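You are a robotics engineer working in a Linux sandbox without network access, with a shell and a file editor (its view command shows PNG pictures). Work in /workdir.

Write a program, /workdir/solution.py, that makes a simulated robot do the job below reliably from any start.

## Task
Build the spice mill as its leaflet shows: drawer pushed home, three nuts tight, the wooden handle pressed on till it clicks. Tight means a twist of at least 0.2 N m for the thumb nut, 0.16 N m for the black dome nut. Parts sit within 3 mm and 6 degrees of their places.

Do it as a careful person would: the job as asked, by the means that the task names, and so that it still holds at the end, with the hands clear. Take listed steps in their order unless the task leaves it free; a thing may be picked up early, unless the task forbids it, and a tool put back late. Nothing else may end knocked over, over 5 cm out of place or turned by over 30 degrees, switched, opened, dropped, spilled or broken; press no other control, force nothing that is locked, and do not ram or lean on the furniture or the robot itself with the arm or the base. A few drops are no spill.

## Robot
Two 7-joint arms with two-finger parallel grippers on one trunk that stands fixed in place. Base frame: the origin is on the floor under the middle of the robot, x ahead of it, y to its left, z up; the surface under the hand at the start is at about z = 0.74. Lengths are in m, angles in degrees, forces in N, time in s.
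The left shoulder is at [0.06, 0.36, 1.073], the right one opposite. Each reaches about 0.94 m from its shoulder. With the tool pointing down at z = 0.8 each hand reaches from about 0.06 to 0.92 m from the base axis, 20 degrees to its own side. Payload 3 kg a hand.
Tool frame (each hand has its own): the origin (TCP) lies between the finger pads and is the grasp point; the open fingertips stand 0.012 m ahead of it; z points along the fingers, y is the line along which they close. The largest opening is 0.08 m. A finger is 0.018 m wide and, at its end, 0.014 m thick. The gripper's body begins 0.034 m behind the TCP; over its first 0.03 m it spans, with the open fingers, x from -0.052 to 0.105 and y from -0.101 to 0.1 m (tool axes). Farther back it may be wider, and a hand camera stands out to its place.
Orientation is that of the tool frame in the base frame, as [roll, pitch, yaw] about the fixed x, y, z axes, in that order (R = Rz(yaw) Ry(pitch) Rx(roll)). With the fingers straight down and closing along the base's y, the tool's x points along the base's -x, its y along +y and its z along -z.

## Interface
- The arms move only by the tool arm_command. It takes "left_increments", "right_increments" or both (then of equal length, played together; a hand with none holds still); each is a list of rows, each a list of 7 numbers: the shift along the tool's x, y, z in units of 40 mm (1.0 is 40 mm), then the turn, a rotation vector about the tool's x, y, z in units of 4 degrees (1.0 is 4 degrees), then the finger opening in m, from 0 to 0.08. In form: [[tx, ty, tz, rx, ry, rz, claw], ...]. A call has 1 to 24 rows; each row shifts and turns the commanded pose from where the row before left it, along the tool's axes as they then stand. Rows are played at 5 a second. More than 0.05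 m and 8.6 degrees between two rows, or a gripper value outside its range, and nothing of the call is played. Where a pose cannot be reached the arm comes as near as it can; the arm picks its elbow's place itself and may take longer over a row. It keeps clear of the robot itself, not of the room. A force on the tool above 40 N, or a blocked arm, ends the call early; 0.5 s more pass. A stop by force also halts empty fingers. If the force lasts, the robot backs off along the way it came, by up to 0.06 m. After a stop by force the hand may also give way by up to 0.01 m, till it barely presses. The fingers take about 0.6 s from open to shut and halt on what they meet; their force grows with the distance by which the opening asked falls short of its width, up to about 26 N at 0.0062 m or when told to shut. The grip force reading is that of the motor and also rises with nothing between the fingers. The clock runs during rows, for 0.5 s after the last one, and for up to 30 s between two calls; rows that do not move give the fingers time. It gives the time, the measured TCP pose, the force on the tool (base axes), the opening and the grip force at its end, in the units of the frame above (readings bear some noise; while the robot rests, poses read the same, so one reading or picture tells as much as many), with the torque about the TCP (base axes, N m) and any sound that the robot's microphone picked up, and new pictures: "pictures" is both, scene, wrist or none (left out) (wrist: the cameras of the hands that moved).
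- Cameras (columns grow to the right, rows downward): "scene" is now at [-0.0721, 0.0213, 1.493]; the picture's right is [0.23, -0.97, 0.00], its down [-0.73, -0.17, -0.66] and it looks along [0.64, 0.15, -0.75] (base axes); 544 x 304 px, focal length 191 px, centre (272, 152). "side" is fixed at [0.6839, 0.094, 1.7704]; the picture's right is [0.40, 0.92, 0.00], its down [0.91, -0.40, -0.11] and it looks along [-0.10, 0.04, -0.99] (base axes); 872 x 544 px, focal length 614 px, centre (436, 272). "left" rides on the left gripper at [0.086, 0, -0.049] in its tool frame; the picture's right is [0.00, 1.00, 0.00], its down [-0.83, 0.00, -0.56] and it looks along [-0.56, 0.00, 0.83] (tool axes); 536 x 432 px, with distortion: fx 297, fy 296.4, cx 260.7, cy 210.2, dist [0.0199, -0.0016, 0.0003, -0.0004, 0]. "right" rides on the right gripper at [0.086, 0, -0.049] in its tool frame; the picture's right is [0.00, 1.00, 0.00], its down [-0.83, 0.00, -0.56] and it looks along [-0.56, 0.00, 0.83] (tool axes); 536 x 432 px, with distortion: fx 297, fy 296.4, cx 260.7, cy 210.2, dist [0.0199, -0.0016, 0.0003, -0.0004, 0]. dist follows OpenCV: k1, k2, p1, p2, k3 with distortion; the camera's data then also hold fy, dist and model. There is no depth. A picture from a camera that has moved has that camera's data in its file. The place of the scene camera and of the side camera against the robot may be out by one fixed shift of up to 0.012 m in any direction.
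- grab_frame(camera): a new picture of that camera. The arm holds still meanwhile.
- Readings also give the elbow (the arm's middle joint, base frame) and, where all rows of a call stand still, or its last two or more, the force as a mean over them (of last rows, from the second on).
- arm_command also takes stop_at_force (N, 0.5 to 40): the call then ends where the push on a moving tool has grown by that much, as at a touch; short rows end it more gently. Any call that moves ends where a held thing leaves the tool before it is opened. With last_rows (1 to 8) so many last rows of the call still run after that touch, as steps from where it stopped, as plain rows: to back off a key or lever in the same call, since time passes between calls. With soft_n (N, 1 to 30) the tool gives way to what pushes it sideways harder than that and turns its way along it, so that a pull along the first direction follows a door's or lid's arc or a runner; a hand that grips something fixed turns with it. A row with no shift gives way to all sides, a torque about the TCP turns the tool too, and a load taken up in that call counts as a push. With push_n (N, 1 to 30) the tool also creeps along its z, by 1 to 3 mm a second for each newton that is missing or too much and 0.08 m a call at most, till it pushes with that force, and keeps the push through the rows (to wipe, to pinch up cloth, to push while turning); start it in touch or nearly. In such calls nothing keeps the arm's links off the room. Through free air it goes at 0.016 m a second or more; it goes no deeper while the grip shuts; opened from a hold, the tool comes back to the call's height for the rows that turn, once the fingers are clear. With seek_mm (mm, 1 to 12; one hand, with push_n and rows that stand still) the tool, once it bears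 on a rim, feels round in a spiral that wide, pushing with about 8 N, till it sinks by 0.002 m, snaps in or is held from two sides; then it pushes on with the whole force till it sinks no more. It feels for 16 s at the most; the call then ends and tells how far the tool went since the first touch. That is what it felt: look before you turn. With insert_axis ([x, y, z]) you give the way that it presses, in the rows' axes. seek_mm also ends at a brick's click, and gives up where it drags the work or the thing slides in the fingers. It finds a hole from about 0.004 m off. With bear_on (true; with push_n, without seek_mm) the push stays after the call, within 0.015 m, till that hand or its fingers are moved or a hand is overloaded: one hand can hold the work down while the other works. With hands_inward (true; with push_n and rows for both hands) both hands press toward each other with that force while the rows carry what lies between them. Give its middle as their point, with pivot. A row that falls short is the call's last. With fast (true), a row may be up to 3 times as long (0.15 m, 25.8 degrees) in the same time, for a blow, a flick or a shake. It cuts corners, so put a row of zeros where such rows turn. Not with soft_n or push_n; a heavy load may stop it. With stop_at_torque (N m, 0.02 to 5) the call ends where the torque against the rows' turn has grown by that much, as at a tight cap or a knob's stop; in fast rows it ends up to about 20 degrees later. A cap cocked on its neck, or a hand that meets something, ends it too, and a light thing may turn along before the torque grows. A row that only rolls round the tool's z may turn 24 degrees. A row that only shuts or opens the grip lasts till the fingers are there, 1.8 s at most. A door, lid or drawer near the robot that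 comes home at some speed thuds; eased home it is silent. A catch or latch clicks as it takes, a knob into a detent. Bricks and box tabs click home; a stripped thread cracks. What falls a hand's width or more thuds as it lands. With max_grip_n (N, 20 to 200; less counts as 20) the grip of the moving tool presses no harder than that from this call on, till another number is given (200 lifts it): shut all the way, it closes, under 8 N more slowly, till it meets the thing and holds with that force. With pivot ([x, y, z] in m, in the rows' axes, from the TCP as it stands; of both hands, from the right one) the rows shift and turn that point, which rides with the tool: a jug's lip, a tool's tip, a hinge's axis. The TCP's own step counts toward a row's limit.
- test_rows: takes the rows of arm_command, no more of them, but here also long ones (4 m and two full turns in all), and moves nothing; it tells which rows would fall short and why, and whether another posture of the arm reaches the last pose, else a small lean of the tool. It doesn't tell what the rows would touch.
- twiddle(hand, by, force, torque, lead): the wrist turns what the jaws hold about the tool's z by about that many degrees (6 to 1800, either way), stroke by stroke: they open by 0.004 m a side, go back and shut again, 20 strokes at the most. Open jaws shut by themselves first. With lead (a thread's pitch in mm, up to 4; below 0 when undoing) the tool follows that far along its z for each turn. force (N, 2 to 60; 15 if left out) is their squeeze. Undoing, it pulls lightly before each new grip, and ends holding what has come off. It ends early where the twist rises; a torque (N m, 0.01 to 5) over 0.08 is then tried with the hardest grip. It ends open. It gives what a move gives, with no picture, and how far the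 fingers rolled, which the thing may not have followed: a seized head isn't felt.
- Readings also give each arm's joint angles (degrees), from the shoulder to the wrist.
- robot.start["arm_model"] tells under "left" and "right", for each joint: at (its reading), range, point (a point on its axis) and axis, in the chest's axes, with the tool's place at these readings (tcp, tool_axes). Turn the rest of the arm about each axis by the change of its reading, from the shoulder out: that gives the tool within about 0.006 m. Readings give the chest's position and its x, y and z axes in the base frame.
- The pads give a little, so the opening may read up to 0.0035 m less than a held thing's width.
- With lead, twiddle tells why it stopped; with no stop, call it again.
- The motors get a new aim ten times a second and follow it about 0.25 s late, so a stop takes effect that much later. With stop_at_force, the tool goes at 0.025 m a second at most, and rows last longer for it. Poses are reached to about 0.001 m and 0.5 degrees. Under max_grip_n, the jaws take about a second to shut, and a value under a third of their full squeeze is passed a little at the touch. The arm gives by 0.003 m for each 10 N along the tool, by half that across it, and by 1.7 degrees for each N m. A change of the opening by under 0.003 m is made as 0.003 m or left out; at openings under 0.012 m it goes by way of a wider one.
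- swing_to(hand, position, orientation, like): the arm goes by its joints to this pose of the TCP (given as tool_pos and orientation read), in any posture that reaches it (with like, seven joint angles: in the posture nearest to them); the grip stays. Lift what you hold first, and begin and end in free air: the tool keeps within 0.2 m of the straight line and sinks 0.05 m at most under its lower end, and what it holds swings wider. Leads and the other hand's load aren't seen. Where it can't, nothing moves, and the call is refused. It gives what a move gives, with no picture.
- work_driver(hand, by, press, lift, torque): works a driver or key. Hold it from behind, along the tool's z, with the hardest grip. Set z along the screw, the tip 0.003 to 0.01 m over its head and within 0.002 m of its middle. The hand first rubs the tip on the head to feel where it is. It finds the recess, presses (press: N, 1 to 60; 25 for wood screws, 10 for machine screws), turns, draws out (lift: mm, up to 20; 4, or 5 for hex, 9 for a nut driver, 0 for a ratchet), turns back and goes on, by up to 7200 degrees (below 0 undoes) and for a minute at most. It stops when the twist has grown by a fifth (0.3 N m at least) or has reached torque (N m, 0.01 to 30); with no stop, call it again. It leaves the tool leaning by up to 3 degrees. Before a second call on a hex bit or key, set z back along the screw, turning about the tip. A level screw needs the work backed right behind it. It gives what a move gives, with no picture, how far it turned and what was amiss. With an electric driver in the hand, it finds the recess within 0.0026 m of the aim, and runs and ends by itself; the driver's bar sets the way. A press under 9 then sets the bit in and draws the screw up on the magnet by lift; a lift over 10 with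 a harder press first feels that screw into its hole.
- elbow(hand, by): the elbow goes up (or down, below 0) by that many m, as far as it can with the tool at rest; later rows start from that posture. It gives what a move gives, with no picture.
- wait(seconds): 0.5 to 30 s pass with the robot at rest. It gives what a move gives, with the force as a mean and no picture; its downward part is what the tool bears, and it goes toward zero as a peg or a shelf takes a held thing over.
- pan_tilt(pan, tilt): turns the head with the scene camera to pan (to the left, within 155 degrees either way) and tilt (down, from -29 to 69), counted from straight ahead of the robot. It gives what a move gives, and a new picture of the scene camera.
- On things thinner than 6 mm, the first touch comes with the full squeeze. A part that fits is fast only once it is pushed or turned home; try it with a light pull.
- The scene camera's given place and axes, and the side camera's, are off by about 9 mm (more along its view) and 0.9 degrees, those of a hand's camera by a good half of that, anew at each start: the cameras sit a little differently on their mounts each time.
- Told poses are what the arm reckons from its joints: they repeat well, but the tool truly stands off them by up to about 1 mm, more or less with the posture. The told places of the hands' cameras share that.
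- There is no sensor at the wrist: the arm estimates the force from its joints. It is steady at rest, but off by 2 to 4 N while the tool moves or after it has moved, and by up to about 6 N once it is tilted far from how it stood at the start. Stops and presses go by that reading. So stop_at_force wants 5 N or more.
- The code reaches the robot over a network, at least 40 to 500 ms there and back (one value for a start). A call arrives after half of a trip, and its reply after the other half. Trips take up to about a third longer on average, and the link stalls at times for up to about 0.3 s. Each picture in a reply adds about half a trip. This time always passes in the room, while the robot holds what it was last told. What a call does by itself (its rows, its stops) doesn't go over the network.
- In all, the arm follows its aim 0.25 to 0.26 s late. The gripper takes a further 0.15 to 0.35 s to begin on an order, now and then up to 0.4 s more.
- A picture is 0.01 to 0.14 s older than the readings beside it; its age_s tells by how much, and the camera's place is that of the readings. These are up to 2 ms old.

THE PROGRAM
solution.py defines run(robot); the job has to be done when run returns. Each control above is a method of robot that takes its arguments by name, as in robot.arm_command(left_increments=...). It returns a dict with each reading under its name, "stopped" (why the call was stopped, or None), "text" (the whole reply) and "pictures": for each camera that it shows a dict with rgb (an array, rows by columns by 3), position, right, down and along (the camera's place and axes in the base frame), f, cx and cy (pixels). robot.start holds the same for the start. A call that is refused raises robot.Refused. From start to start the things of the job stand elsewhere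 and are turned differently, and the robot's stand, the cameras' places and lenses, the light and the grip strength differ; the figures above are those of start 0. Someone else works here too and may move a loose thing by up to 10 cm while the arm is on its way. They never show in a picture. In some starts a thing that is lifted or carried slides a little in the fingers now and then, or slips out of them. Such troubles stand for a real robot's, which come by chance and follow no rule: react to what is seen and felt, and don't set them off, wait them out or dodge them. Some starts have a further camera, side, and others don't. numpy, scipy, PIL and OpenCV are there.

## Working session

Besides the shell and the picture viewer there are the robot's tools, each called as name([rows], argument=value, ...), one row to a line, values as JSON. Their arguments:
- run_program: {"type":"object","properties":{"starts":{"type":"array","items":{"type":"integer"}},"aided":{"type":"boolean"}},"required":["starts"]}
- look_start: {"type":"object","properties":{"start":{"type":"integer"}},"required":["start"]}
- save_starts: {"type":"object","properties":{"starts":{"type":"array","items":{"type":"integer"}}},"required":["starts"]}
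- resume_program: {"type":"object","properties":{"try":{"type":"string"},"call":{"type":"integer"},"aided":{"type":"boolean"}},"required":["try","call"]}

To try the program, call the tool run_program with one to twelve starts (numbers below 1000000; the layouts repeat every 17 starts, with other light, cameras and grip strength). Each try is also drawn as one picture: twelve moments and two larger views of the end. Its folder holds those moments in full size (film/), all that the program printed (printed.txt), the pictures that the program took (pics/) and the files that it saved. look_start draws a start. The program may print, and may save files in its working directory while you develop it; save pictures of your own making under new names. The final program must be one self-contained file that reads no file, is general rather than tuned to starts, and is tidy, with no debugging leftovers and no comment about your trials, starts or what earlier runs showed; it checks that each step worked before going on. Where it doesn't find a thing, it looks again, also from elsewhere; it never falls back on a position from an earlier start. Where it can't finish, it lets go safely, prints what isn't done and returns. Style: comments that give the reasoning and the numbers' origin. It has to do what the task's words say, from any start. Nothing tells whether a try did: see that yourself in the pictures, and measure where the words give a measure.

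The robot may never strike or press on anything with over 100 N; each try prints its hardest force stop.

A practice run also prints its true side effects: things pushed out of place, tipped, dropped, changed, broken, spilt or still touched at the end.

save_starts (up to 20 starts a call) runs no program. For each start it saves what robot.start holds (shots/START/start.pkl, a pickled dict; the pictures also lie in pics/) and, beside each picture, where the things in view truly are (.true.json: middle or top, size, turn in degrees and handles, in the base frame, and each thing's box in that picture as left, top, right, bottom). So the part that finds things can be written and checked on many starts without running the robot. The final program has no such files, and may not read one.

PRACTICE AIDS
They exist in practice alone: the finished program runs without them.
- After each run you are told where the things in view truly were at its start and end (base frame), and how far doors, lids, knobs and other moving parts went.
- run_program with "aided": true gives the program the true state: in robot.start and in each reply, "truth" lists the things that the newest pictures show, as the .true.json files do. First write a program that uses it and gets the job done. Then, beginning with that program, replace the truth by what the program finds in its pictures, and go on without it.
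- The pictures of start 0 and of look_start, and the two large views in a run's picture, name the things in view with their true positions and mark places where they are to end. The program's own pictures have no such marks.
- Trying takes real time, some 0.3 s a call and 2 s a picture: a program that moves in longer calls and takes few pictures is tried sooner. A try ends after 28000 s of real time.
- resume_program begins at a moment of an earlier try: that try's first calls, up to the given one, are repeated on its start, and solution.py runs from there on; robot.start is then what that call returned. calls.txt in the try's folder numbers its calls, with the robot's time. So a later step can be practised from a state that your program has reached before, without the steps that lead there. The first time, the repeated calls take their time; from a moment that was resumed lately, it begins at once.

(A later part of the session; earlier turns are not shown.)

```bash
cd /workdir && cat src/e_view.py src/e_wfit.py src/e_xfind.py
```

```text
# ---------------------------------------------------------------------------
# Pictures.
# ---------------------------------------------------------------------------

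def blur(picture, sigma):
    return cv2.GaussianBlur(picture, (0, 0), sigma)


def sample(picture, pixels, method=cv2.INTER_LINEAR):
    if not pixels.size:
        return np.zeros(pixels.shape[:-1] + picture.shape[2:])
    return cv2.remap(picture, pixels.astype(np.float32), None, method)


def warp(picture, homography, shape, method=cv2.INTER_LINEAR):
    return cv2.warpPerspective(picture, homography, shape[::-1], flags=method | cv2.WARP_INVERSE_MAP)


def likeness(colour, mean, spread):
    """From 0 to 1: how much a colour is that of a material rather than the table's."""
    own, table = (1 / (1 + (((colour - np.float32(m)) / np.float32(s)) ** 2).sum(-1) ** 2 / 25)
                  for m, s in ((mean, spread), BARE))
    return own * own / (own + table)


def doubled(normals):
    x, y = np.moveaxis(normals, -1, 0)
    return np.stack([x * x - y * y, 2 * x * y], -1)


CAMERA = mm(86, 0, -49) @ ry(-34.1) @ rz(90)   # in the tool's frame, as the task gives it
SURVEYED = (0.15, -0.6), (1.05, 0.75)   # corners of what the arms can reach and see


class Grid:
    """Square cells on the table, rows along x and columns along y."""

    def __init__(self, low, high, cell):
        self.low, self.cell = np.array(low, float), cell
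        self.shape = tuple(int(n) for n in np.ceil((np.array(high) - low) / cell))

    def index(self, points):
        cells = np.rint((points[..., :2] - self.low) / self.cell).astype(np.intp)
        return np.clip(cells[..., 0], 0, self.shape[0] - 1), np.clip(cells[..., 1], 0, self.shape[1] - 1)

    def points(self, rows, columns, z=TABLE):
        return np.stack(np.broadcast_arrays(self.low[0] + rows * self.cell, self.low[1] + columns * self.cell, z), -1)


class View:
    """A hand camera's picture, freed of distortion."""

    def __init__(self, picture, arm):
        axes = np.c_[picture["right"], picture["down"], picture["along"]]
        self.arm, self.told = arm, pose(picture["position"], Rotation.from_matrix(axes).as_matrix())
        # The told centre counts from the picture's corner, not from the first pixel's middle.
        self.lens = np.array([[picture["f"], 0, picture["cx"] - 0.5],
                              [0, picture.get("fy", picture["f"]), picture["cy"] - 0.5], [0, 0, 1]])
        rgb = np.asarray(picture["rgb"], np.float32)
        maps = cv2.initUndistortRectifyMap(self.lens, np.array(picture.get("dist", [0] * 5), float), None,
                                           self.lens, rgb.shape[1::-1], cv2.CV_32FC1)
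        self.rgb = np.maximum(cv2.remap(rgb, *maps, cv2.INTER_CUBIC, borderMode=cv2.BORDER_REPLICATE), 0)
        self.clear = cv2.remap(np.ones(rgb.shape[:2], np.uint8), *maps, cv2.INTER_NEAREST)
        for box in fingers(round(arm.opening / MM)).solids:
            corners = self.project(np.array(list(product(*zip(box.low, box.high)))), inv(CAMERA @ arm.mount))
            cv2.fillConvexPoly(self.clear, cv2.convexHull(np.rint(corners).astype(np.int32)), 0)
        self.clear = cv2.erode(self.clear, np.ones((7, 7)), borderValue=0)

    @property
    def pose(self):
        return self.told @ self.arm.mount

    @property
    def eye(self):
        return self.pose[:3, 3]

    @cached_property
    def log(self):
        """Logarithms of the brightness, of red to green and of blue to green."""
        r, g, b = np.log(cv2.split(blur(self.rgb, 0.7) + 4))
        return np.dstack([(r + g + b) / 3, r - g, b - g])

    @cached_property
    def colour(self):
        """The same against the table's, which takes out exposure, colour cast and shade."""
        colour = self.log - np.float32([0, *self.arm.cast])
        wood = norm(colour[..., 1:], axis=2) < 0.07
        colour[..., 0] -= np.median(colour[..., 0][wood] if wood.mean() > 0.02 else colour[..., 0])
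        # Shade is lit by the table, so it is the warmer the darker it is.
        return colour + colour[..., :1] * np.float32([0, 0.14, -0.17])

    @cached_property
    def bare(self):
        """Pixels that have about the table's colour, in light or shade.  Some planks are warmer; paper is cooler."""
        light, red, blue = cv2.split(blur(self.colour, 2))
        return self.clear & (light > -1.5) & (np.hypot(red - 0.012, 0.6 * blue + 0.015) < 0.075 + 0.05 * np.clip(-light, 0, 1))

    @cached_property
    def ridges(self):
        """Edges as vectors of twice their normal's angle, about 1 long for faint and strong ones alike."""
        r, g, b = cv2.split(self.rgb / np.exp(np.float32([self.arm.cast[0], 0, self.arm.cast[1]])))
        light, xx, yy, xy = blur((r + g + b) / 3, 0.9), 0, 0, 0
        # Grain and shadows change the brightness alone, so a change of colour counts for more.
        for channel, least in (light, 0.015), (blur(r - g, 1.3), 0.003), (blur(b - g, 1.3), 0.005):
            dx, dy = (cv2.Sobel(channel, -1, a, 1 - a, scale=1 / 8) for a in (1, 0))
            noise = 2 * np.median(dx * dx + dy * dy) + (least * light) ** 2
            xx, yy, xy = xx + dx * dx / noise, yy + dy * dy / noise, xy + dx * dy / noise
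        return np.dstack([xx - yy, 2 * xy]) / (1.5 * blur(xx + yy, 2) + 3)[..., None]

    @cached_property
    def pattern(self):
        """Light and dark at half size, with the same contrast wherever there is any."""
        light = blur(self.log[..., 0], 1.5)[::2, ::2]
        light -= blur(light, 4)
        return light / np.sqrt(blur(light ** 2, 4) + 0.02 ** 2) * self.clear[::2, ::2]

    def shows(self, points):
        return sample(self.clear, self.project(points)[None], cv2.INTER_NEAREST)[0] > 0

    def project(self, points, into=None):
        p = apply(inv(self.pose) if into is None else into, points) @ self.lens.T
        return p[..., :2] / np.maximum(p[..., 2:], 1e-3)

    def plane(self, grid, z):
        """The homography from a grid's columns and rows at a height to the pixels."""
        return self.lens @ inv(self.pose)[:3] @ [[0, grid.cell, grid.low[0]], [grid.cell, 0, grid.low[1]], [0, 0, z], [0, 0, 1]]

    def from_above(self, picture, grid, z=TABLE, method=cv2.INTER_LINEAR):
        """The picture as it falls on a level plane."""
        return warp(picture, self.plane(grid, z), grid.shape, method)


def calibrate(arm, views):
    """Finds how the camera sits on the hand: only then does the table's grain coincide in all views."""
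    arm.cast = np.median([view.log[..., 1:] for view in views], (0, 1, 2))
    for cell, sigma in (6, 5), (4, 2.5), (2, 1), (2, 0.7):
        grid = Grid(*SURVEYED, cell * MM)
        light = [view.colour[..., 0] for view in views]
        grain = [np.tanh((blur(each, sigma) - blur(each, 3 * sigma)) / 0.15) for each in light]
        seen = np.array([view.from_above(cv2.erode(view.bare, np.ones((9, 9))), grid) for view in views], "f")
        seen *= seen.sum(0) > 1

        def misfit(mount):
            arm.mount = mount
            maps = np.array([view.from_above(each, grid) for view, each in zip(views, grain)])
            return seen * (maps - (seen * maps).sum(0) / np.maximum(seen.sum(0), 1))

        for _ in range(4):
            mount, steps = arm.mount, np.diag([0.5, 0.5, 0.5, 1.5, 1.5, 1.5]) * sigma * MM
            error = misfit(mount)
            # Patches that disagree are things of the table's colour standing on it.
            unrest = blur((error ** 2).sum(0), 3) / (blur(seen.sum(0), 3) + 1e-6)
            weight = (seen / (1 + (unrest / np.median(unrest[seen.any(0)])) ** 2))[seen > 0]
            slopes = np.array([(misfit(mount @ twist(d)) - misfit(mount @ twist(-d)))[seen > 0] / 2 for d in steps])
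            change = np.linalg.solve(slopes * weight @ slopes.T + 1e-6 * np.eye(6), -slopes * weight @ error[seen > 0])
            arm.mount = mount @ twist(change @ steps)
# ---------------------------------------------------------------------------
# Measuring: a thing's pose is changed until its edges lie on the pictures'.
# ---------------------------------------------------------------------------

def hidden(points, eye, things):
    """Which of the points the things hide from the eye."""
    covered = np.zeros(len(points), bool)
    for thing in things:
        p, e = np.split(apply(inv(thing.pose), np.vstack([points, eye])), [-1])
        way = unit(e - p) + 1e-9
        a, b = (thing.shape.low - p) / way, (thing.shape.high - p) / way
        enter, leave = np.maximum(np.minimum(a, b).max(1), 0.8 * MM), np.maximum(a, b).min(1)
        k = (enter < leave) & ~covered
        if k.any():
            depth = enter[k, None] + (leave - enter)[k, None] * np.linspace(0, 1, 32) ** 1.5
            covered[k] = (thing.shape.distance(p[k, None] + depth[..., None] * way[k, None], 0.1 * MM) < -0.03 * MM).any(1)
    return covered


def edges_toward(thing, eye):
    """The thing's sharp edges and the rims of its curved faces: points, and steps along them."""
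    curved = thing.shape.curved
    sight = unit(apply(inv(thing.pose), eye[None]) - curved[:, :3])
    along = np.cross(sight, curved[:, 3:])
    rim = np.abs((sight * curved[:, 3:]).sum(1)) < np.radians(3) * norm(along, axis=1)
    rows = np.vstack([thing.shape.edges, np.c_[curved[rim, :3], unit(along[rim])]])
    return np.c_[apply(thing.pose, rows[:, :3]), rows[:, 3:] @ thing.pose[:3, :3].T * thing.shape.step]


def skin_toward(thing, eye):
    """Points of the faces that are turned to the eye, and their colours' numbers."""
    skin = thing.shape.skin
    points = apply(thing.pose, skin[:, :3])
    facing = (unit(eye - points) * (skin[:, 3:6] @ thing.pose[:3, :3].T)).sum(1) > 0.4
    facing &= skin[:, 6] < len(COLOURS)
    return points[facing], skin[facing, 6].astype(int)


class Outline:
    """The edges of some things that a view should show."""

    def __init__(self, things, view, others):
        rows = np.vstack([edges_toward(thing, view.eye) for thing in things])
        rows = rows[view.shows(rows[:, :3])]
        rows = rows[~hidden(rows[:, :3], view.eye, [*things, *others])]
        along = view.project(rows[:, :3] + rows[:, 3:]) - view.project(rows[:, :3])
        self.view, self.points, self.normals = view, rows[:, :3], unit(along[:, ::-1] * [1, -1])
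        self.weights = np.minimum(norm(along, axis=1), 4)   # the pixels that each point stands for

    def strength(self, pixels, k=slice(None)):
        return (sample(self.view.ridges, pixels, cv2.INTER_CUBIC) * doubled(self.normals[k])).sum(-1)

    def support(self, changes):
        """The length of edge in the picture that each change of pose would explain."""
        every = 1 + len(self.points) // 150
        k = slice(None, None, every)
        return every * np.clip(self.strength(self.view.project(apply(changes, self.points[k])), k), 0, 1) @ self.weights[k]

    def offsets(self, pixels, reach):
        """How far along each normal the picture's edge lies, and how clear it is."""
        steps = np.arange(-reach, reach + 0.1, 0.25)[:, None]
        strength = self.strength(pixels + steps[..., None] * self.normals)
        best = np.argmax(strength * np.exp(-0.5 * (steps / reach) ** 2), 0)
        peak = np.take_along_axis(strength, best[None], 0)[0]
        return steps[best, 0], np.clip(peak - 0.15, 0, 0.7) * (np.abs(steps[best, 0]) < reach)


SCATTER = np.vstack([np.zeros(6), np.random.default_rng(0).normal(size=(299, 6))])


def fit(things, views, doubt, others=(), frame=None):
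    """Moves the things as one onto their edges.  `doubt` is how far off they may be along and
    about the axes, in mm and degrees: those of `frame`, or else level ones through their middle."""
    frame = shift(*things[0].middle) if frame is None else frame
    scale = np.r_[np.multiply(doubt[:3], MM), np.radians(doubt[3:])]
    poses, x = [thing.pose for thing in things], np.zeros(6)

    def change(x):
        return frame @ twist(x * scale) @ inv(frame)

    def outlines():
        for thing, T in zip(things, poses):
            thing.pose = change(x) @ T
        return [each for each in (Outline(things, view, others) for view in views) if len(each.points)], inv(change(x))

    seen, undo = outlines()
    if not seen:
        return
    length = sum(each.weights.sum() for each in seen)
    for breadth in 1, 0.4, 0.15:
        trials = x + breadth * SCATTER
        merit = sum(each.support(change(trials) @ undo) for each in seen) / length - 0.004 * (trials ** 2).sum(1)
        x = trials[np.argmax(merit)]
    seen, undo = outlines()
    for reach in 3, 2.5, 2, 1.5, 1.5:
        normal, pull = np.eye(6), -x
        nudged = change(x + np.vstack([np.zeros(6), 0.01 * np.eye(6)])) @ undo
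        for each in seen:
            pixels = each.view.project(apply(nudged, each.points))
            slopes = ((pixels[1:] - pixels[0]) * each.normals).sum(-1) / 0.01
            offset, clarity = each.offsets(pixels[0], reach)
            # About ten pixels of an edge make one measurement that is good to a pixel.
            weight = each.weights * clarity / 5 / (1 + (2 * offset / reach) ** 2)
            normal, pull = normal + slopes * weight @ slopes.T, pull + slopes * weight @ offset
        x = x + np.linalg.solve(normal, pull)
    for thing, T in zip(things, poses):
        thing.pose = change(x) @ T
    first = things[0]
    if tilt_of(first.pose) < 8 and first.middle[2] - first.shape.middle[2] < TABLE + 2.5 * MM and len(things) == 1:
        # What is all but flat on the table is flat.
        first.pose = shift(*first.middle[:2], TABLE) @ rz(yaw_of(first.pose)) @ shift(*-first.shape.middle[:2])


CONVINCING = 0.2   # parts score 0.3 to 0.8; knots, shadows and print stay under this


def evidence(thing, views, others=(), trust=0.0):
    """From 0 to 1: how well the views bear out the thing's edges and each of its colours.  Shade
    falsifies colours from close by, so for a thing that is expected some of that is taken on trust."""
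    edge, length, alike, count = 0, 0, np.zeros(len(COLOURS)), np.zeros(len(COLOURS))
    for view in views:
        outline = Outline([thing], view, others)
        edge, length = edge + outline.support(np.eye(4)[None])[0], length + outline.weights.sum()
        points, colours = skin_toward(thing, view.eye)
        seen = view.shows(points) & ~hidden(points, view.eye, [thing, *others])
        means, spreads = np.array(list(COLOURS.values()))[colours[seen]].swapaxes(0, 1)
        np.add.at(alike, colours[seen], likeness(sample(view.colour, view.project(points[seen])[None])[0], means, spreads))
        np.add.at(count, colours[seen], 1)
    weight = np.minimum(count, 30)   # a small knob tells as much as a long wall
    return edge / (length + 30) * (trust + (1 - trust) * weight @ (alike / np.maximum(count, 1)) / (weight.sum() + 1))


def openness(case, views):
    """Votes that the case's +x is its open end.  The opening shows the grey floor between walnut
    walls; the closed end is as red in the middle as at its sides."""
    wall = np.array(list(product([72], (-38, -10, 10, 38), (18, 24, 30)))) * MM
    votes = 0
    for view, end in product(views, (1, -1)):
        points = apply(case.pose, wall * [end, 1, 1])
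        facing = end * unit(view.eye - points.mean(0)) @ case.pose[:3, 0]
        if facing > 0.25 and view.shows(points).all():
            red = np.median(sample(blur(view.colour, 1), view.project(points)[None])[0, :, 1].reshape(4, 3), 1)
            votes += end * facing * np.sign(red[[0, 3]].mean() - red[1:3].mean() - 0.2)
    return votes
# ---------------------------------------------------------------------------
# Finding.  The views are laid over each other on level planes; a thing's edges
# and colours coincide only on the plane at their own height.
# ---------------------------------------------------------------------------

def remembered(method):
    """Keeps a method's results for as long as its object lives."""
    @wraps(method)
    def recall(self, *key):
        memory = vars(self).setdefault(method.__name__ + "_memory", {})
        if key not in memory:
            memory[key] = method(self, *key)
        return memory[key]
    return recall


def some(rows, number):
    return np.random.default_rng(0).permutation(rows)[:number]


def disc(radius):
    return (np.hypot(*np.ogrid[-int(radius):int(radius) + 1, -int(radius):int(radius) + 1]) <= radius).astype(np.uint8)


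def heights(things, grid):
    """How far the things rise above the table in each cell."""
    top = np.zeros(grid.shape, np.float32)
    for thing in things:
        points = apply(thing.pose, thing.shape.dust)
        np.maximum.at(top, grid.index(points), (points[:, 2] - TABLE).astype(np.float32))
    return top


def overlap(a, b, depth=2 * MM):
    """Whether two things cannot both be where they are thought to be."""
    if norm(a.middle - b.middle) > a.shape.radius + b.shape.radius:
        return False
    small, large = sorted((a, b), key=lambda thing: thing.shape.radius)
    points = apply(inv(large.pose) @ small.pose, small.shape.skin[:, :3])
    return (large.shape.distance(points, MM) < -depth).mean() > 0.05


def nearest_views(views, thing, number=5):
    views = [view for view in views if view.shows(thing.middle[None])[0]]
    return sorted(views, key=lambda view: norm(view.eye - thing.middle))[:number]


def template(kind, rest):
    """What shows of a part from above: its edges, its colours and a ring of table round it."""
    thing, eye = Thing(kind, rest), np.array([0, 0, 5.0])
    edges, (skin, colours) = edges_toward(thing, eye), skin_toward(thing, eye)
    edges = edges[(np.abs(unit(edges[:, 3:])[:, 2]) < 0.5) & ~hidden(edges[:, :3], eye, [thing])]
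    skin = np.c_[skin, colours][~hidden(skin, eye, [thing])]
    ring = np.mgrid[-0.1:0.1:4 * MM, -0.1:0.1:4 * MM, :1].reshape(3, -1).T
    gap = norm(ring[:, None, :2] - apply(rest, kind.shape.skin[:, :3])[:, :2], axis=2).min(1)
    return (some(edges, 80), np.vstack([some(skin[skin[:, 3] == n], 24) for n in set(colours)]),
            some(ring[(gap > 7 * MM) & (gap < 16 * MM)], 32))


class Finder:
    LEVEL, WAYS, RIM = 4 * MM, 8, 56   # between planes; edge directions; cells round the grid

    def __init__(self, views, low, high):
        self.views, self.grid = views, Grid(low, high, 2 * MM)
        self.bare = self.total([view.bare for view in views], 0) > 0.25 * self.count(0)

    @remembered
    def marks(self, view, feature):
        """Where a view shows a material, or an edge whose normal has a certain direction on the table."""
        if feature in COLOURS:
            marks = likeness(view.colour, *COLOURS[feature])
        else:
            angle = 2 * np.radians(yaw_of(view.pose) - feature * 180 / self.WAYS)
            marks = np.clip(view.ridges @ np.float32([np.cos(angle), np.sin(angle)]), 0, 1)
        return (255 * marks * view.clear).astype(np.uint8)

    def total(self, pictures, level):
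        return sum(view.from_above(picture, self.grid, TABLE + level * self.LEVEL).astype(np.float32)
                   for view, picture in zip(self.views, pictures))

    @remembered
    def count(self, level):
        return self.total([view.clear for view in self.views], level) + 0.5

    @remembered
    def layer(self, level, feature):
        mean = self.total([self.marks(view, feature) for view in self.views], level) / self.count(level)
        return np.pad(mean.astype(np.uint16), self.RIM)

    def agreement(self, points, features, layer):
        """For each cell, the mean of the features at these points round it."""
        rows, columns = self.grid.shape
        total = np.zeros(self.grid.shape, np.uint16)
        cells = np.rint(points / [self.grid.cell, self.grid.cell, self.LEVEL]).astype(int) + [self.RIM, self.RIM, 0]
        for (i, j, level), feature in zip(cells, features):
            total += layer(level, feature)[i:i + rows, j:j + columns]
        return total.astype(np.float32) / (255 * len(points))

    def guesses(self, kind, rest, covered):
        """The likeliest poses of a part in one way of lying, each with its merit and the bareness round it."""
        edges, skin, ring = template(kind, rest)
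        bare = np.pad(255 * np.uint16(self.bare | cv2.dilate(covered, disc(7))), self.RIM)
        period = 360 if 1 < tilt_of(rest) < 179 else kind.period or 1
        best, best_yaw, best_alone = np.zeros((3, *self.grid.shape), np.float32)
        for yaw in np.arange(0, period, np.degrees(4 * MM / kind.shape.radius)):
            T, ways = rz(yaw), np.degrees(np.arctan2(edges[:, 4], edges[:, 3])) + yaw + 90
            # What looks like a part on the leaflet, the wall or another thing has no bare table round it.
            alone = np.clip(3 * self.agreement(apply(T, ring), ring, lambda *_: bare) - 1.25, 0.1, 1)
            merit = (alone * self.agreement(apply(T, edges[:, :3]), np.rint(ways * self.WAYS / 180) % self.WAYS, self.layer)
                     * self.agreement(apply(T, skin[:, :3]), [list(COLOURS)[int(n)] for n in skin[:, 3]], self.layer))
            better = merit > best
            best[better], best_yaw[better], best_alone[better] = merit[better], yaw, alone[better]
        best[cv2.dilate(covered, disc(2)) > 0] = 0
        for _ in range(16):
            i, j = np.unravel_index(np.argmax(best), best.shape)
            yield best[i, j], best_alone[i, j], Thing(kind, shift(*self.grid.points(i, j)) @ rz(best_yaw[i, j]) @ rest)
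            cv2.circle(best, (int(j), int(i)), 6, 0, -1)

    def find(self, kind, taken):
        """The candidate that the views bear out best and that is none of the things taken, or None."""
        covered = np.uint8(heights(taken, self.grid) > 0)
        guesses = sorted((guess for rest in kind.rests for guess in self.guesses(kind, rest, covered)), key=lambda g: -g[0])
        guesses = [(alone * evidence(thing, nearest_views(self.views, thing, 3), taken), alone, thing)
                   for merit, alone, thing in guesses[:24]
                   if merit > 0.4 * guesses[0][0] and not any(overlap(thing, other, 4 * MM) for other in taken)]
        best, found = CONVINCING, None
        for _, alone, thing in sorted(guesses, key=lambda guess: -guess[0])[:3 + len(kind.rests)]:
            views = nearest_views(self.views, thing)
            fit([thing], views, kind.doubt, taken)
            merit = alone * evidence(thing, views, taken)
            if merit > best and not any(overlap(thing, other) for other in taken):
                best, found = merit, thing
        return found
```

```bash
cd /workdir && cat src/c_shape.py; cat dev/h2.py dev/short.sh dev/mk2.sh dev/ed.py
```

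```text
# ---------------------------------------------------------------------------
# Shapes.  They are written in mm and serve both for finding a thing in a
# picture (edges, colours) and for keeping clear of it (distances).
# ---------------------------------------------------------------------------

def spread(a, b, step):
    """Evenly spaced points along the line from a to b."""
    n = max(1, int(round(norm(np.subtract(b, a)) / step)))
    return a + np.multiply.outer((np.arange(n) + 0.5) / n, np.subtract(b, a))


# Mean and spread of each material's log brightness, log red to green and log
# blue to green, all against the table's, as the hand cameras show them.
COLOURS = {
    "wood": ((-0.1, 0.06, -0.1), (0.45, 0.035, 0.06)),
    "walnut": ((-0.75, 0.1, 0.03), (0.3, 0.05, 0.1)),
    "black": ((-1.05, -0.22, 0.36), (0.4, 0.07, 0.11)),
    "iron": ((-0.85, -0.14, 0.22), (0.5, 0.06, 0.11)),
    "steel": ((-0.3, -0.07, 0.19), (0.4, 0.06, 0.08)),
    "brass": ((-0.75, 0.12, -0.68), (0.5, 0.09, 0.28)),
    "copper": ((-1.0, 0.45, -0.33), (0.6, 0.18, 0.2)),
    "red": ((-0.8, 0.85, 0.16), (0.4, 0.28, 0.14)),
    "white": ((0.45, -0.08, 0.12), (0.2, 0.04, 0.06)),
}
BARE = (-0.2, 0, 0), (0.5, 0.025, 0.045)   # the same for the table itself


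class Box:
    def __init__(self, x, y, z, colour="black"):
        self.low, self.high = np.array([x, y, z], float).T * MM
        self.colour = colour

    def distance(self, p):
        d = np.maximum(self.low - p, p - self.high)
        return norm(np.maximum(d, 0), axis=-1) + np.minimum(d.max(-1), 0)

    def edges(self, step):
        """Rows of a point and the edge's direction there."""
        rows = []
        for axis in range(3):
            for side in product((False, True), repeat=2):
                a = np.where(np.insert(side, axis, False), self.high, self.low)
                b = np.where(np.insert(side, axis, True), self.high, self.low)
                rows += [np.r_[p, unit(b - a)] for p in spread(a, b, step)]
        return np.array(rows)

    def skin(self, step):
        """Rows of a point and the outward normal."""
        rows = []
        for axis, out in product(range(3), (-1, 1)):
            ticks = [spread([a], [b], step)[:, 0] for a, b in zip(self.low, self.high)]
            ticks[axis] = [self.high[axis] if out > 0 else self.low[axis]]
            rows += [np.r_[p, out * np.eye(3)[axis]] for p in product(*ticks)]
        return np.array(rows)


class Lathe:
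    """A closed (radius, height) outline, counter-clockwise, turned about z."""

    def __init__(self, outline, colour=None, at=np.eye(4)):
        self.corners = np.array(outline, float) * MM
        self.sides = np.roll(self.corners, -1, 0) - self.corners
        self.normals = unit(np.c_[self.sides[:, 1], np.zeros(len(outline)), -self.sides[:, 0]])
        self.sharp = (self.normals * np.roll(self.normals, 1, 0)).sum(1) < np.cos(np.radians(34))
        self.colour, self.at = colour, at
        r, z = self.corners[:, 0].max(), self.corners[:, 1]
        hull = apply(at, np.array(list(product((-r, r), (-r, r), (z.min(), z.max())))))
        self.low, self.high = hull.min(0), hull.max(0)

    def distance(self, p):
        p = (p - self.at[:3, 3]) @ self.at[:3, :3]
        r, z = np.hypot(p[..., 0], p[..., 1]), p[..., 2]
        nearest, inside = np.full(r.shape, np.inf), np.zeros(r.shape, bool)
        for (r0, z0), (dr, dz) in zip(self.corners, self.sides):
            if r0 == 0 and dr == 0:
                continue
            t = np.clip(((r - r0) * dr + (z - z0) * dz) / (dr * dr + dz * dz), 0, 1)
            nearest = np.minimum(nearest, np.hypot(r - r0 - t * dr, z - z0 - t * dz))
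            if dz:
                inside ^= ((z > z0) != (z > z0 + dz)) & (r < r0 + (z - z0) * dr / dz)
        return np.where(inside, -nearest, nearest)

    def ring(self, r, z, direction, count):
        R = (self.at @ rz((np.arange(count) + 0.5) * 360 / count))[:, :3]
        return np.c_[R @ [r, 0, z, 1], R @ np.r_[direction, 0]]

    def edges(self, step):
        return np.vstack([self.ring(r, z, [0, 1, 0], max(16, int(2 * np.pi * r / step)))
                          for r, z in self.corners[self.sharp] if r > 0])

    def bands(self, step):
        """Radius, height and outward normal along the outline."""
        return [(r, z, normal) for corner, side, normal in zip(self.corners, self.sides, self.normals)
                for r, z in spread(corner, corner + side, step) if r > 0]

    def skin(self, step):
        return np.vstack([self.ring(r, z, normal, max(4, int(2 * np.pi * r / step))) for r, z, normal in self.bands(step)])

    def curved(self, step):
        """The skin every 6 degrees, both round the axis and across the soft corners."""
        soft = [(*self.corners[k], unit(normal)) for k in np.flatnonzero(~self.sharp)
                for normal in spread(self.normals[k - 1], self.normals[k], np.radians(6))]
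        return np.vstack([self.ring(r, z, normal, 60) for r, z, normal in self.bands(step) + soft if abs(normal[2]) < 0.99])


def rod(radius, z0, z1, colour=None, at=np.eye(4)):
    return Lathe([(0, z0), (radius, z0), (radius, z1), (0, z1)], colour, at)


def tube(bore, radius, z0, z1, colour):
    return Lathe([(bore, z0), (radius, z0), (radius, z1), (bore, z1)], colour)


class Shape:
    """Solids less cuts, with sample points on the edges and on the skin."""

    def __init__(self, solids, cuts=(), step=2):
        self.solids, self.cuts, self.step = solids, cuts, step * MM
        self.matt = [s for s in solids if s.colour]   # a mirror has no colour, and its edges do not show
        self.low = np.min([s.low for s in solids], 0)
        self.high = np.max([s.high for s in solids], 0)
        self.middle, self.radius = (self.low + self.high) / 2, norm(self.high - self.low) / 2

    def distance(self, p, within=0.03):
        """Signed distance of points; all that is farther reads as `within`."""
        d = np.full(p.shape[:-1], within)
        for solid in self.solids:
            near = ((p > solid.low - within) & (p < solid.high + within)).all(-1)
            if near.any():
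                d[near] = np.minimum(d[near], solid.distance(p[near]))
        for cut in self.cuts:
            near = ((p > cut.low) & (p < cut.high)).all(-1)
            if near.any():
                d[near] = np.maximum(d[near], -cut.distance(p[near]))
        return d

    @cached_property
    def edges(self):
        """Of the eight points round a real edge, an odd number of pairs is solid."""
        rows = np.vstack([s.edges(self.step) for s in [*self.matt, *self.cuts]])
        u = unit(np.cross(rows[:, 3:], [0.31, 0.53, 0.79]))
        v = np.cross(rows[:, 3:], u)
        a = np.radians(np.arange(0, 360, 7.5))[:, None, None]
        solid = (self.distance(rows[:, :3] + 0.2 * MM * (np.cos(a) * u + np.sin(a) * v), MM) < 0).mean(0)
        return rows[(solid > 0.05) & (solid < 0.95) & (np.abs(solid - 0.5) > 0.06)]

    def exposed(self, rows):
        out = 0.2 * MM * rows[:, 3:6]
        return (self.distance(rows[:, :3] + out, MM) > 0) & (self.distance(rows[:, :3] - out, MM) < 0)

    @cached_property
    def curved(self):
        """Points and normals all round the curved faces, for their outlines."""
        rows = np.vstack([s.curved(self.step) for s in self.matt if isinstance(s, Lathe)] + [np.zeros((0, 6))])
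        return rows[self.exposed(rows)]

    @cached_property
    def skin(self):
        """Rows of a point, its normal and the number of its colour."""
        rows = np.vstack([np.insert(s.skin(2 * self.step), 6, [*COLOURS, None].index(s.colour), 1) for s in self.solids])
        return rows[self.exposed(rows)]

    @cached_property
    def dust(self):
        """Points that lie thick enough on the solids to leave no cell of a map out."""
        rows = np.vstack([s.skin(1.3 * MM) for s in self.solids])
        return np.vstack([rows[self.distance(rows[:, :3], MM) < 0.1 * MM, :3], self.edges[:, :3]])


# ---- dev harness: logs belief against truth
import pickle, time, traceback, builtins
LOG = open('log.txt', 'w')
def L(*a): builtins.print(*a, file=LOG, flush=True)
def print(*a): L('PRINT', *a); builtins.print(*a)
NM={'case':'mill case','drawer':'mill drawer','ring':'grinding ring','spindle':'mill spindle','hopper':'copper hopper','bar':'bridge bar','washer':'nylon washer','collar':'steel collar','crank':'red crank','nut':'thumb nut','dome':'black dome nut','handle':'wooden crank handle','rest':'mill parts rest','holder':'spindle holder'}
class Spy:
    def __init__(s, r): s.r=r; s.start=r.start; s.Refused=r.Refused; s.n=N0; s.pics={}; s.truth=[]; s.last=r.start
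    def __getattr__(s, k):
        def f(**kw):
            try: R=getattr(s.r,k)(**kw)
            except s.Refused as e: L('REFUSED',k,e); raise
            s.n+=1
            if R.get('truth'): s.truth=R['truth']
            if k!='grab_frame': s.last=R
            else: s.pics[kw['camera']]=s.pics.get(kw['camera'],0)+1
            h=kw.get('hand') or ('left' if 'left_increments' in kw else 'right')
            st=R.get('stopped')
            if k=='twiddle' or (st and 'force on the tool changed' not in st) or R.get('heard') or 'push_n' in kw:
                L(f'    #{s.n}',k,h,R.get(h+'_contact_force'),st and st[:110],R.get('heard') or '',R.get('fingers rolled',''))
            return R
        return f
def vs(spy, t, frame=None):
    c=[x for x in spy.truth if x['name']==NM[t.name]]
    if not c: return 'no truth'
    x=min(c,key=lambda x:norm(np.array(x['centre'])-t.middle)); d=(t.middle-x['centre'])*1e3
    out=f"err {d.round(1).tolist()}"
    if t.kind.period: out+=f" yaw {wrap(yaw_of(t.pose)-x['yaw'],t.kind.period):.1f}"
    return out+f" tilt {tilt_of(t.pose):.0f}/{x['tilt']}"
def wrapm(cls, name, after):
    old=getattr(cls,name)
    def f(self,*a,**k):
        r=old(self,*a,**k); after(self,r,*a,**k); return r
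    setattr(cls,name,f)
ATTEMPTS=4; SPY=None; N0=0; STATE=None; VIEWS=[]
def m_after(self,r,things,views,*a,**k):
    if len(views)>1 and r and things[0].name!='case': return
    e=[evidence(things[0],views,self.others(things[0]),t) for t in(1,0)]
    L(f'   #{SPY.n} measure {things[0].name}x{len(things)} {len(views)}v edge {e[0]:.2f} col {e[1]/(e[0]+1e-9):.2f} {"ok" if r else "NO"}',vs(SPY,things[0]))
wrapm(Builder,'measure',m_after)
def yaws():
    t={x['name']:x['yaw'] for x in SPY.truth}; d,s,c,m=(t.get(n,np.nan) for n in('black dome nut','mill spindle','red crank','mill case'))
    return f'd-s {wrap(d-s):.0f} s-c {wrap(s-c,90):.0f} c-m {wrap(c-m):.0f}'
wrapm(Builder,'see_crank',lambda s,r,*a: L('   crank',round(s.crank_heading,1),yaws()))
wrapm(Builder,'inspect',lambda s,r,arm,step: L('   inspect',step.kind.name,r.round(1).tolist()))
wrapm(Builder,'survey',lambda s,r: L(f'  #{SPY.n} survey missing',[k.name for k in KINDS.values() if sum(t.kind is k for t in s.others())<k.count],s.case[:2,3].round(3),round(yaw_of(s.case))))
wrapm(Builder,'take',lambda s,r,part,grasp,way: L(f'  #{SPY.n} took {part.name} {r.side} lean {tilt_of(r.tool@DOWN):.0f} width {r.opening*1e3:.1f} cost {way.cost:.1f}'))
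wrapm(Builder,'set_down',lambda s,r,*a: L(f'  #{SPY.n} set down'))
wrapm(Builder,'case_move',lambda s,r: L('  case move',r and (r[2][-1][:2,3].round(3),round(yaw_of(r[2][-1])),r[1].arm.side)))
wrapm(Arm,'feel',lambda s,r,*a,**k: r>.0005 and L(f'    #{SPY.n} feel short {r*1e3:.1f}'))
_fit=fit
def fit(things,views,doubt,others=(),frame=None):
    T=things[0].pose; _fit(things,views,doubt,others,frame)
    if len(views)==1:
        VIEWS.append((SPY.n,views[0].arm.side,views[0].pose,[(t.name,t.pose) for t in things],T,dict(opening=views[0].arm.opening,others=[(t.name,t.pose) for t in others])))
        if frame is not None and any(a.load is things[0] for a in B.arms):
            D=inv(frame)@things[0].pose@inv(T)@frame; L(f'   #{SPY.n} in hand',(D[:3,3]*1e3).round(1).tolist(),np.degrees(rotvec(D)).round(1).tolist(),f'ev {evidence(things[0],views,others):.2f}',vs(SPY,things[0]))
_persist=Builder.persist
def persist(self,work,*a):
    L(f'== #{SPY.n} t={SPY.last["t"]:.0f}',a[0].kind.name if a else 'case')
    if self.mill:
        st=dict(n=SPY.n,things=[(t.name,t.pose) for t in self.things],mill=[(t.name,t.pose) for t in self.mill],table=self.table,scenery=self.scenery,
                arms=[(a.mount,a.cast,a.cameras,a.claw,a.shoulder) for a in self.arms],step=STEPS.index(a[0]))
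        pickle.dump(st,open(f'state{st["step"]}.pkl','wb'))
    return _persist(self,work,*a)
Builder.persist=persist
def run(robot):
    global SPY,B
    SPY=Spy(robot); B=Builder(SPY); left=list(STEPS); t0=time.process_time()
    try:
        if STATE:
            B.things,B.mill=([Thing(KINDS[n],T) for n,T in STATE[k]] for k in('things','mill')); B.table,B.scenery=STATE['table'],STATE['scenery']
            for a,x in zip(B.arms,STATE['arms']): a.mount,a.cast,a.cameras,a.claw,a.shoulder=x
            left=left[STATE['step']:]
        if STATE or B.persist(B.settle_case):
            while left and B.persist(B.build,left[0]): left.pop(0)
        B.rest()
        print("Not done: " + ", ".join(step.kind.name for step in left) if left else "The mill is built.", f'{SPY.n} calls, t={SPY.last["t"]:.0f}, cpu {time.process_time()-t0:.0f}')
    except Exception: print(traceback.format_exc()[-900:])
    pickle.dump(VIEWS,open('views.pkl','wb'))
#!/bin/sh
# the unusual lines of a run's log
for d in /workdir/runs/$1*; do echo "## $(basename $d)"; awk '
/^==/ {step=$4; next}
/PRINT|REFUSED|case move|set down|survey missing \[.[a-z]|NO |Traceback/ {print step": "substr($0,1,150); next}
/feel short/ {if ($4>3) printf "%s:f%s ", step, $4; next}
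/twiddle/ {printf "tw%s ", $NF; next}
/arm_command|swing_to/ {if ($0 !~ /torque/) print step": "substr($0,1,170); next}
/   crank / {last=$0}
END {print last}' $d/log.txt; done
#!/bin/sh
cd /workdir; for f in src/*.py; do cat $f; echo; echo; done > solution.py; for f in "$@"; do cat dev/$f >> solution.py; done
import os
os.chdir('/workdir')
def sub(f,a,b,n=1):
    s=open(f).read(); assert s.count(a)>=1,(f,a); open(f,'w').write(s.replace(a,b,n))
def cut(f,a,b,new):
    s=open(f).read(); i=s.index(a); j=s.index(b,i) if b else len(s); open(f,'w').write(s[:i]+new+s[j:])
```

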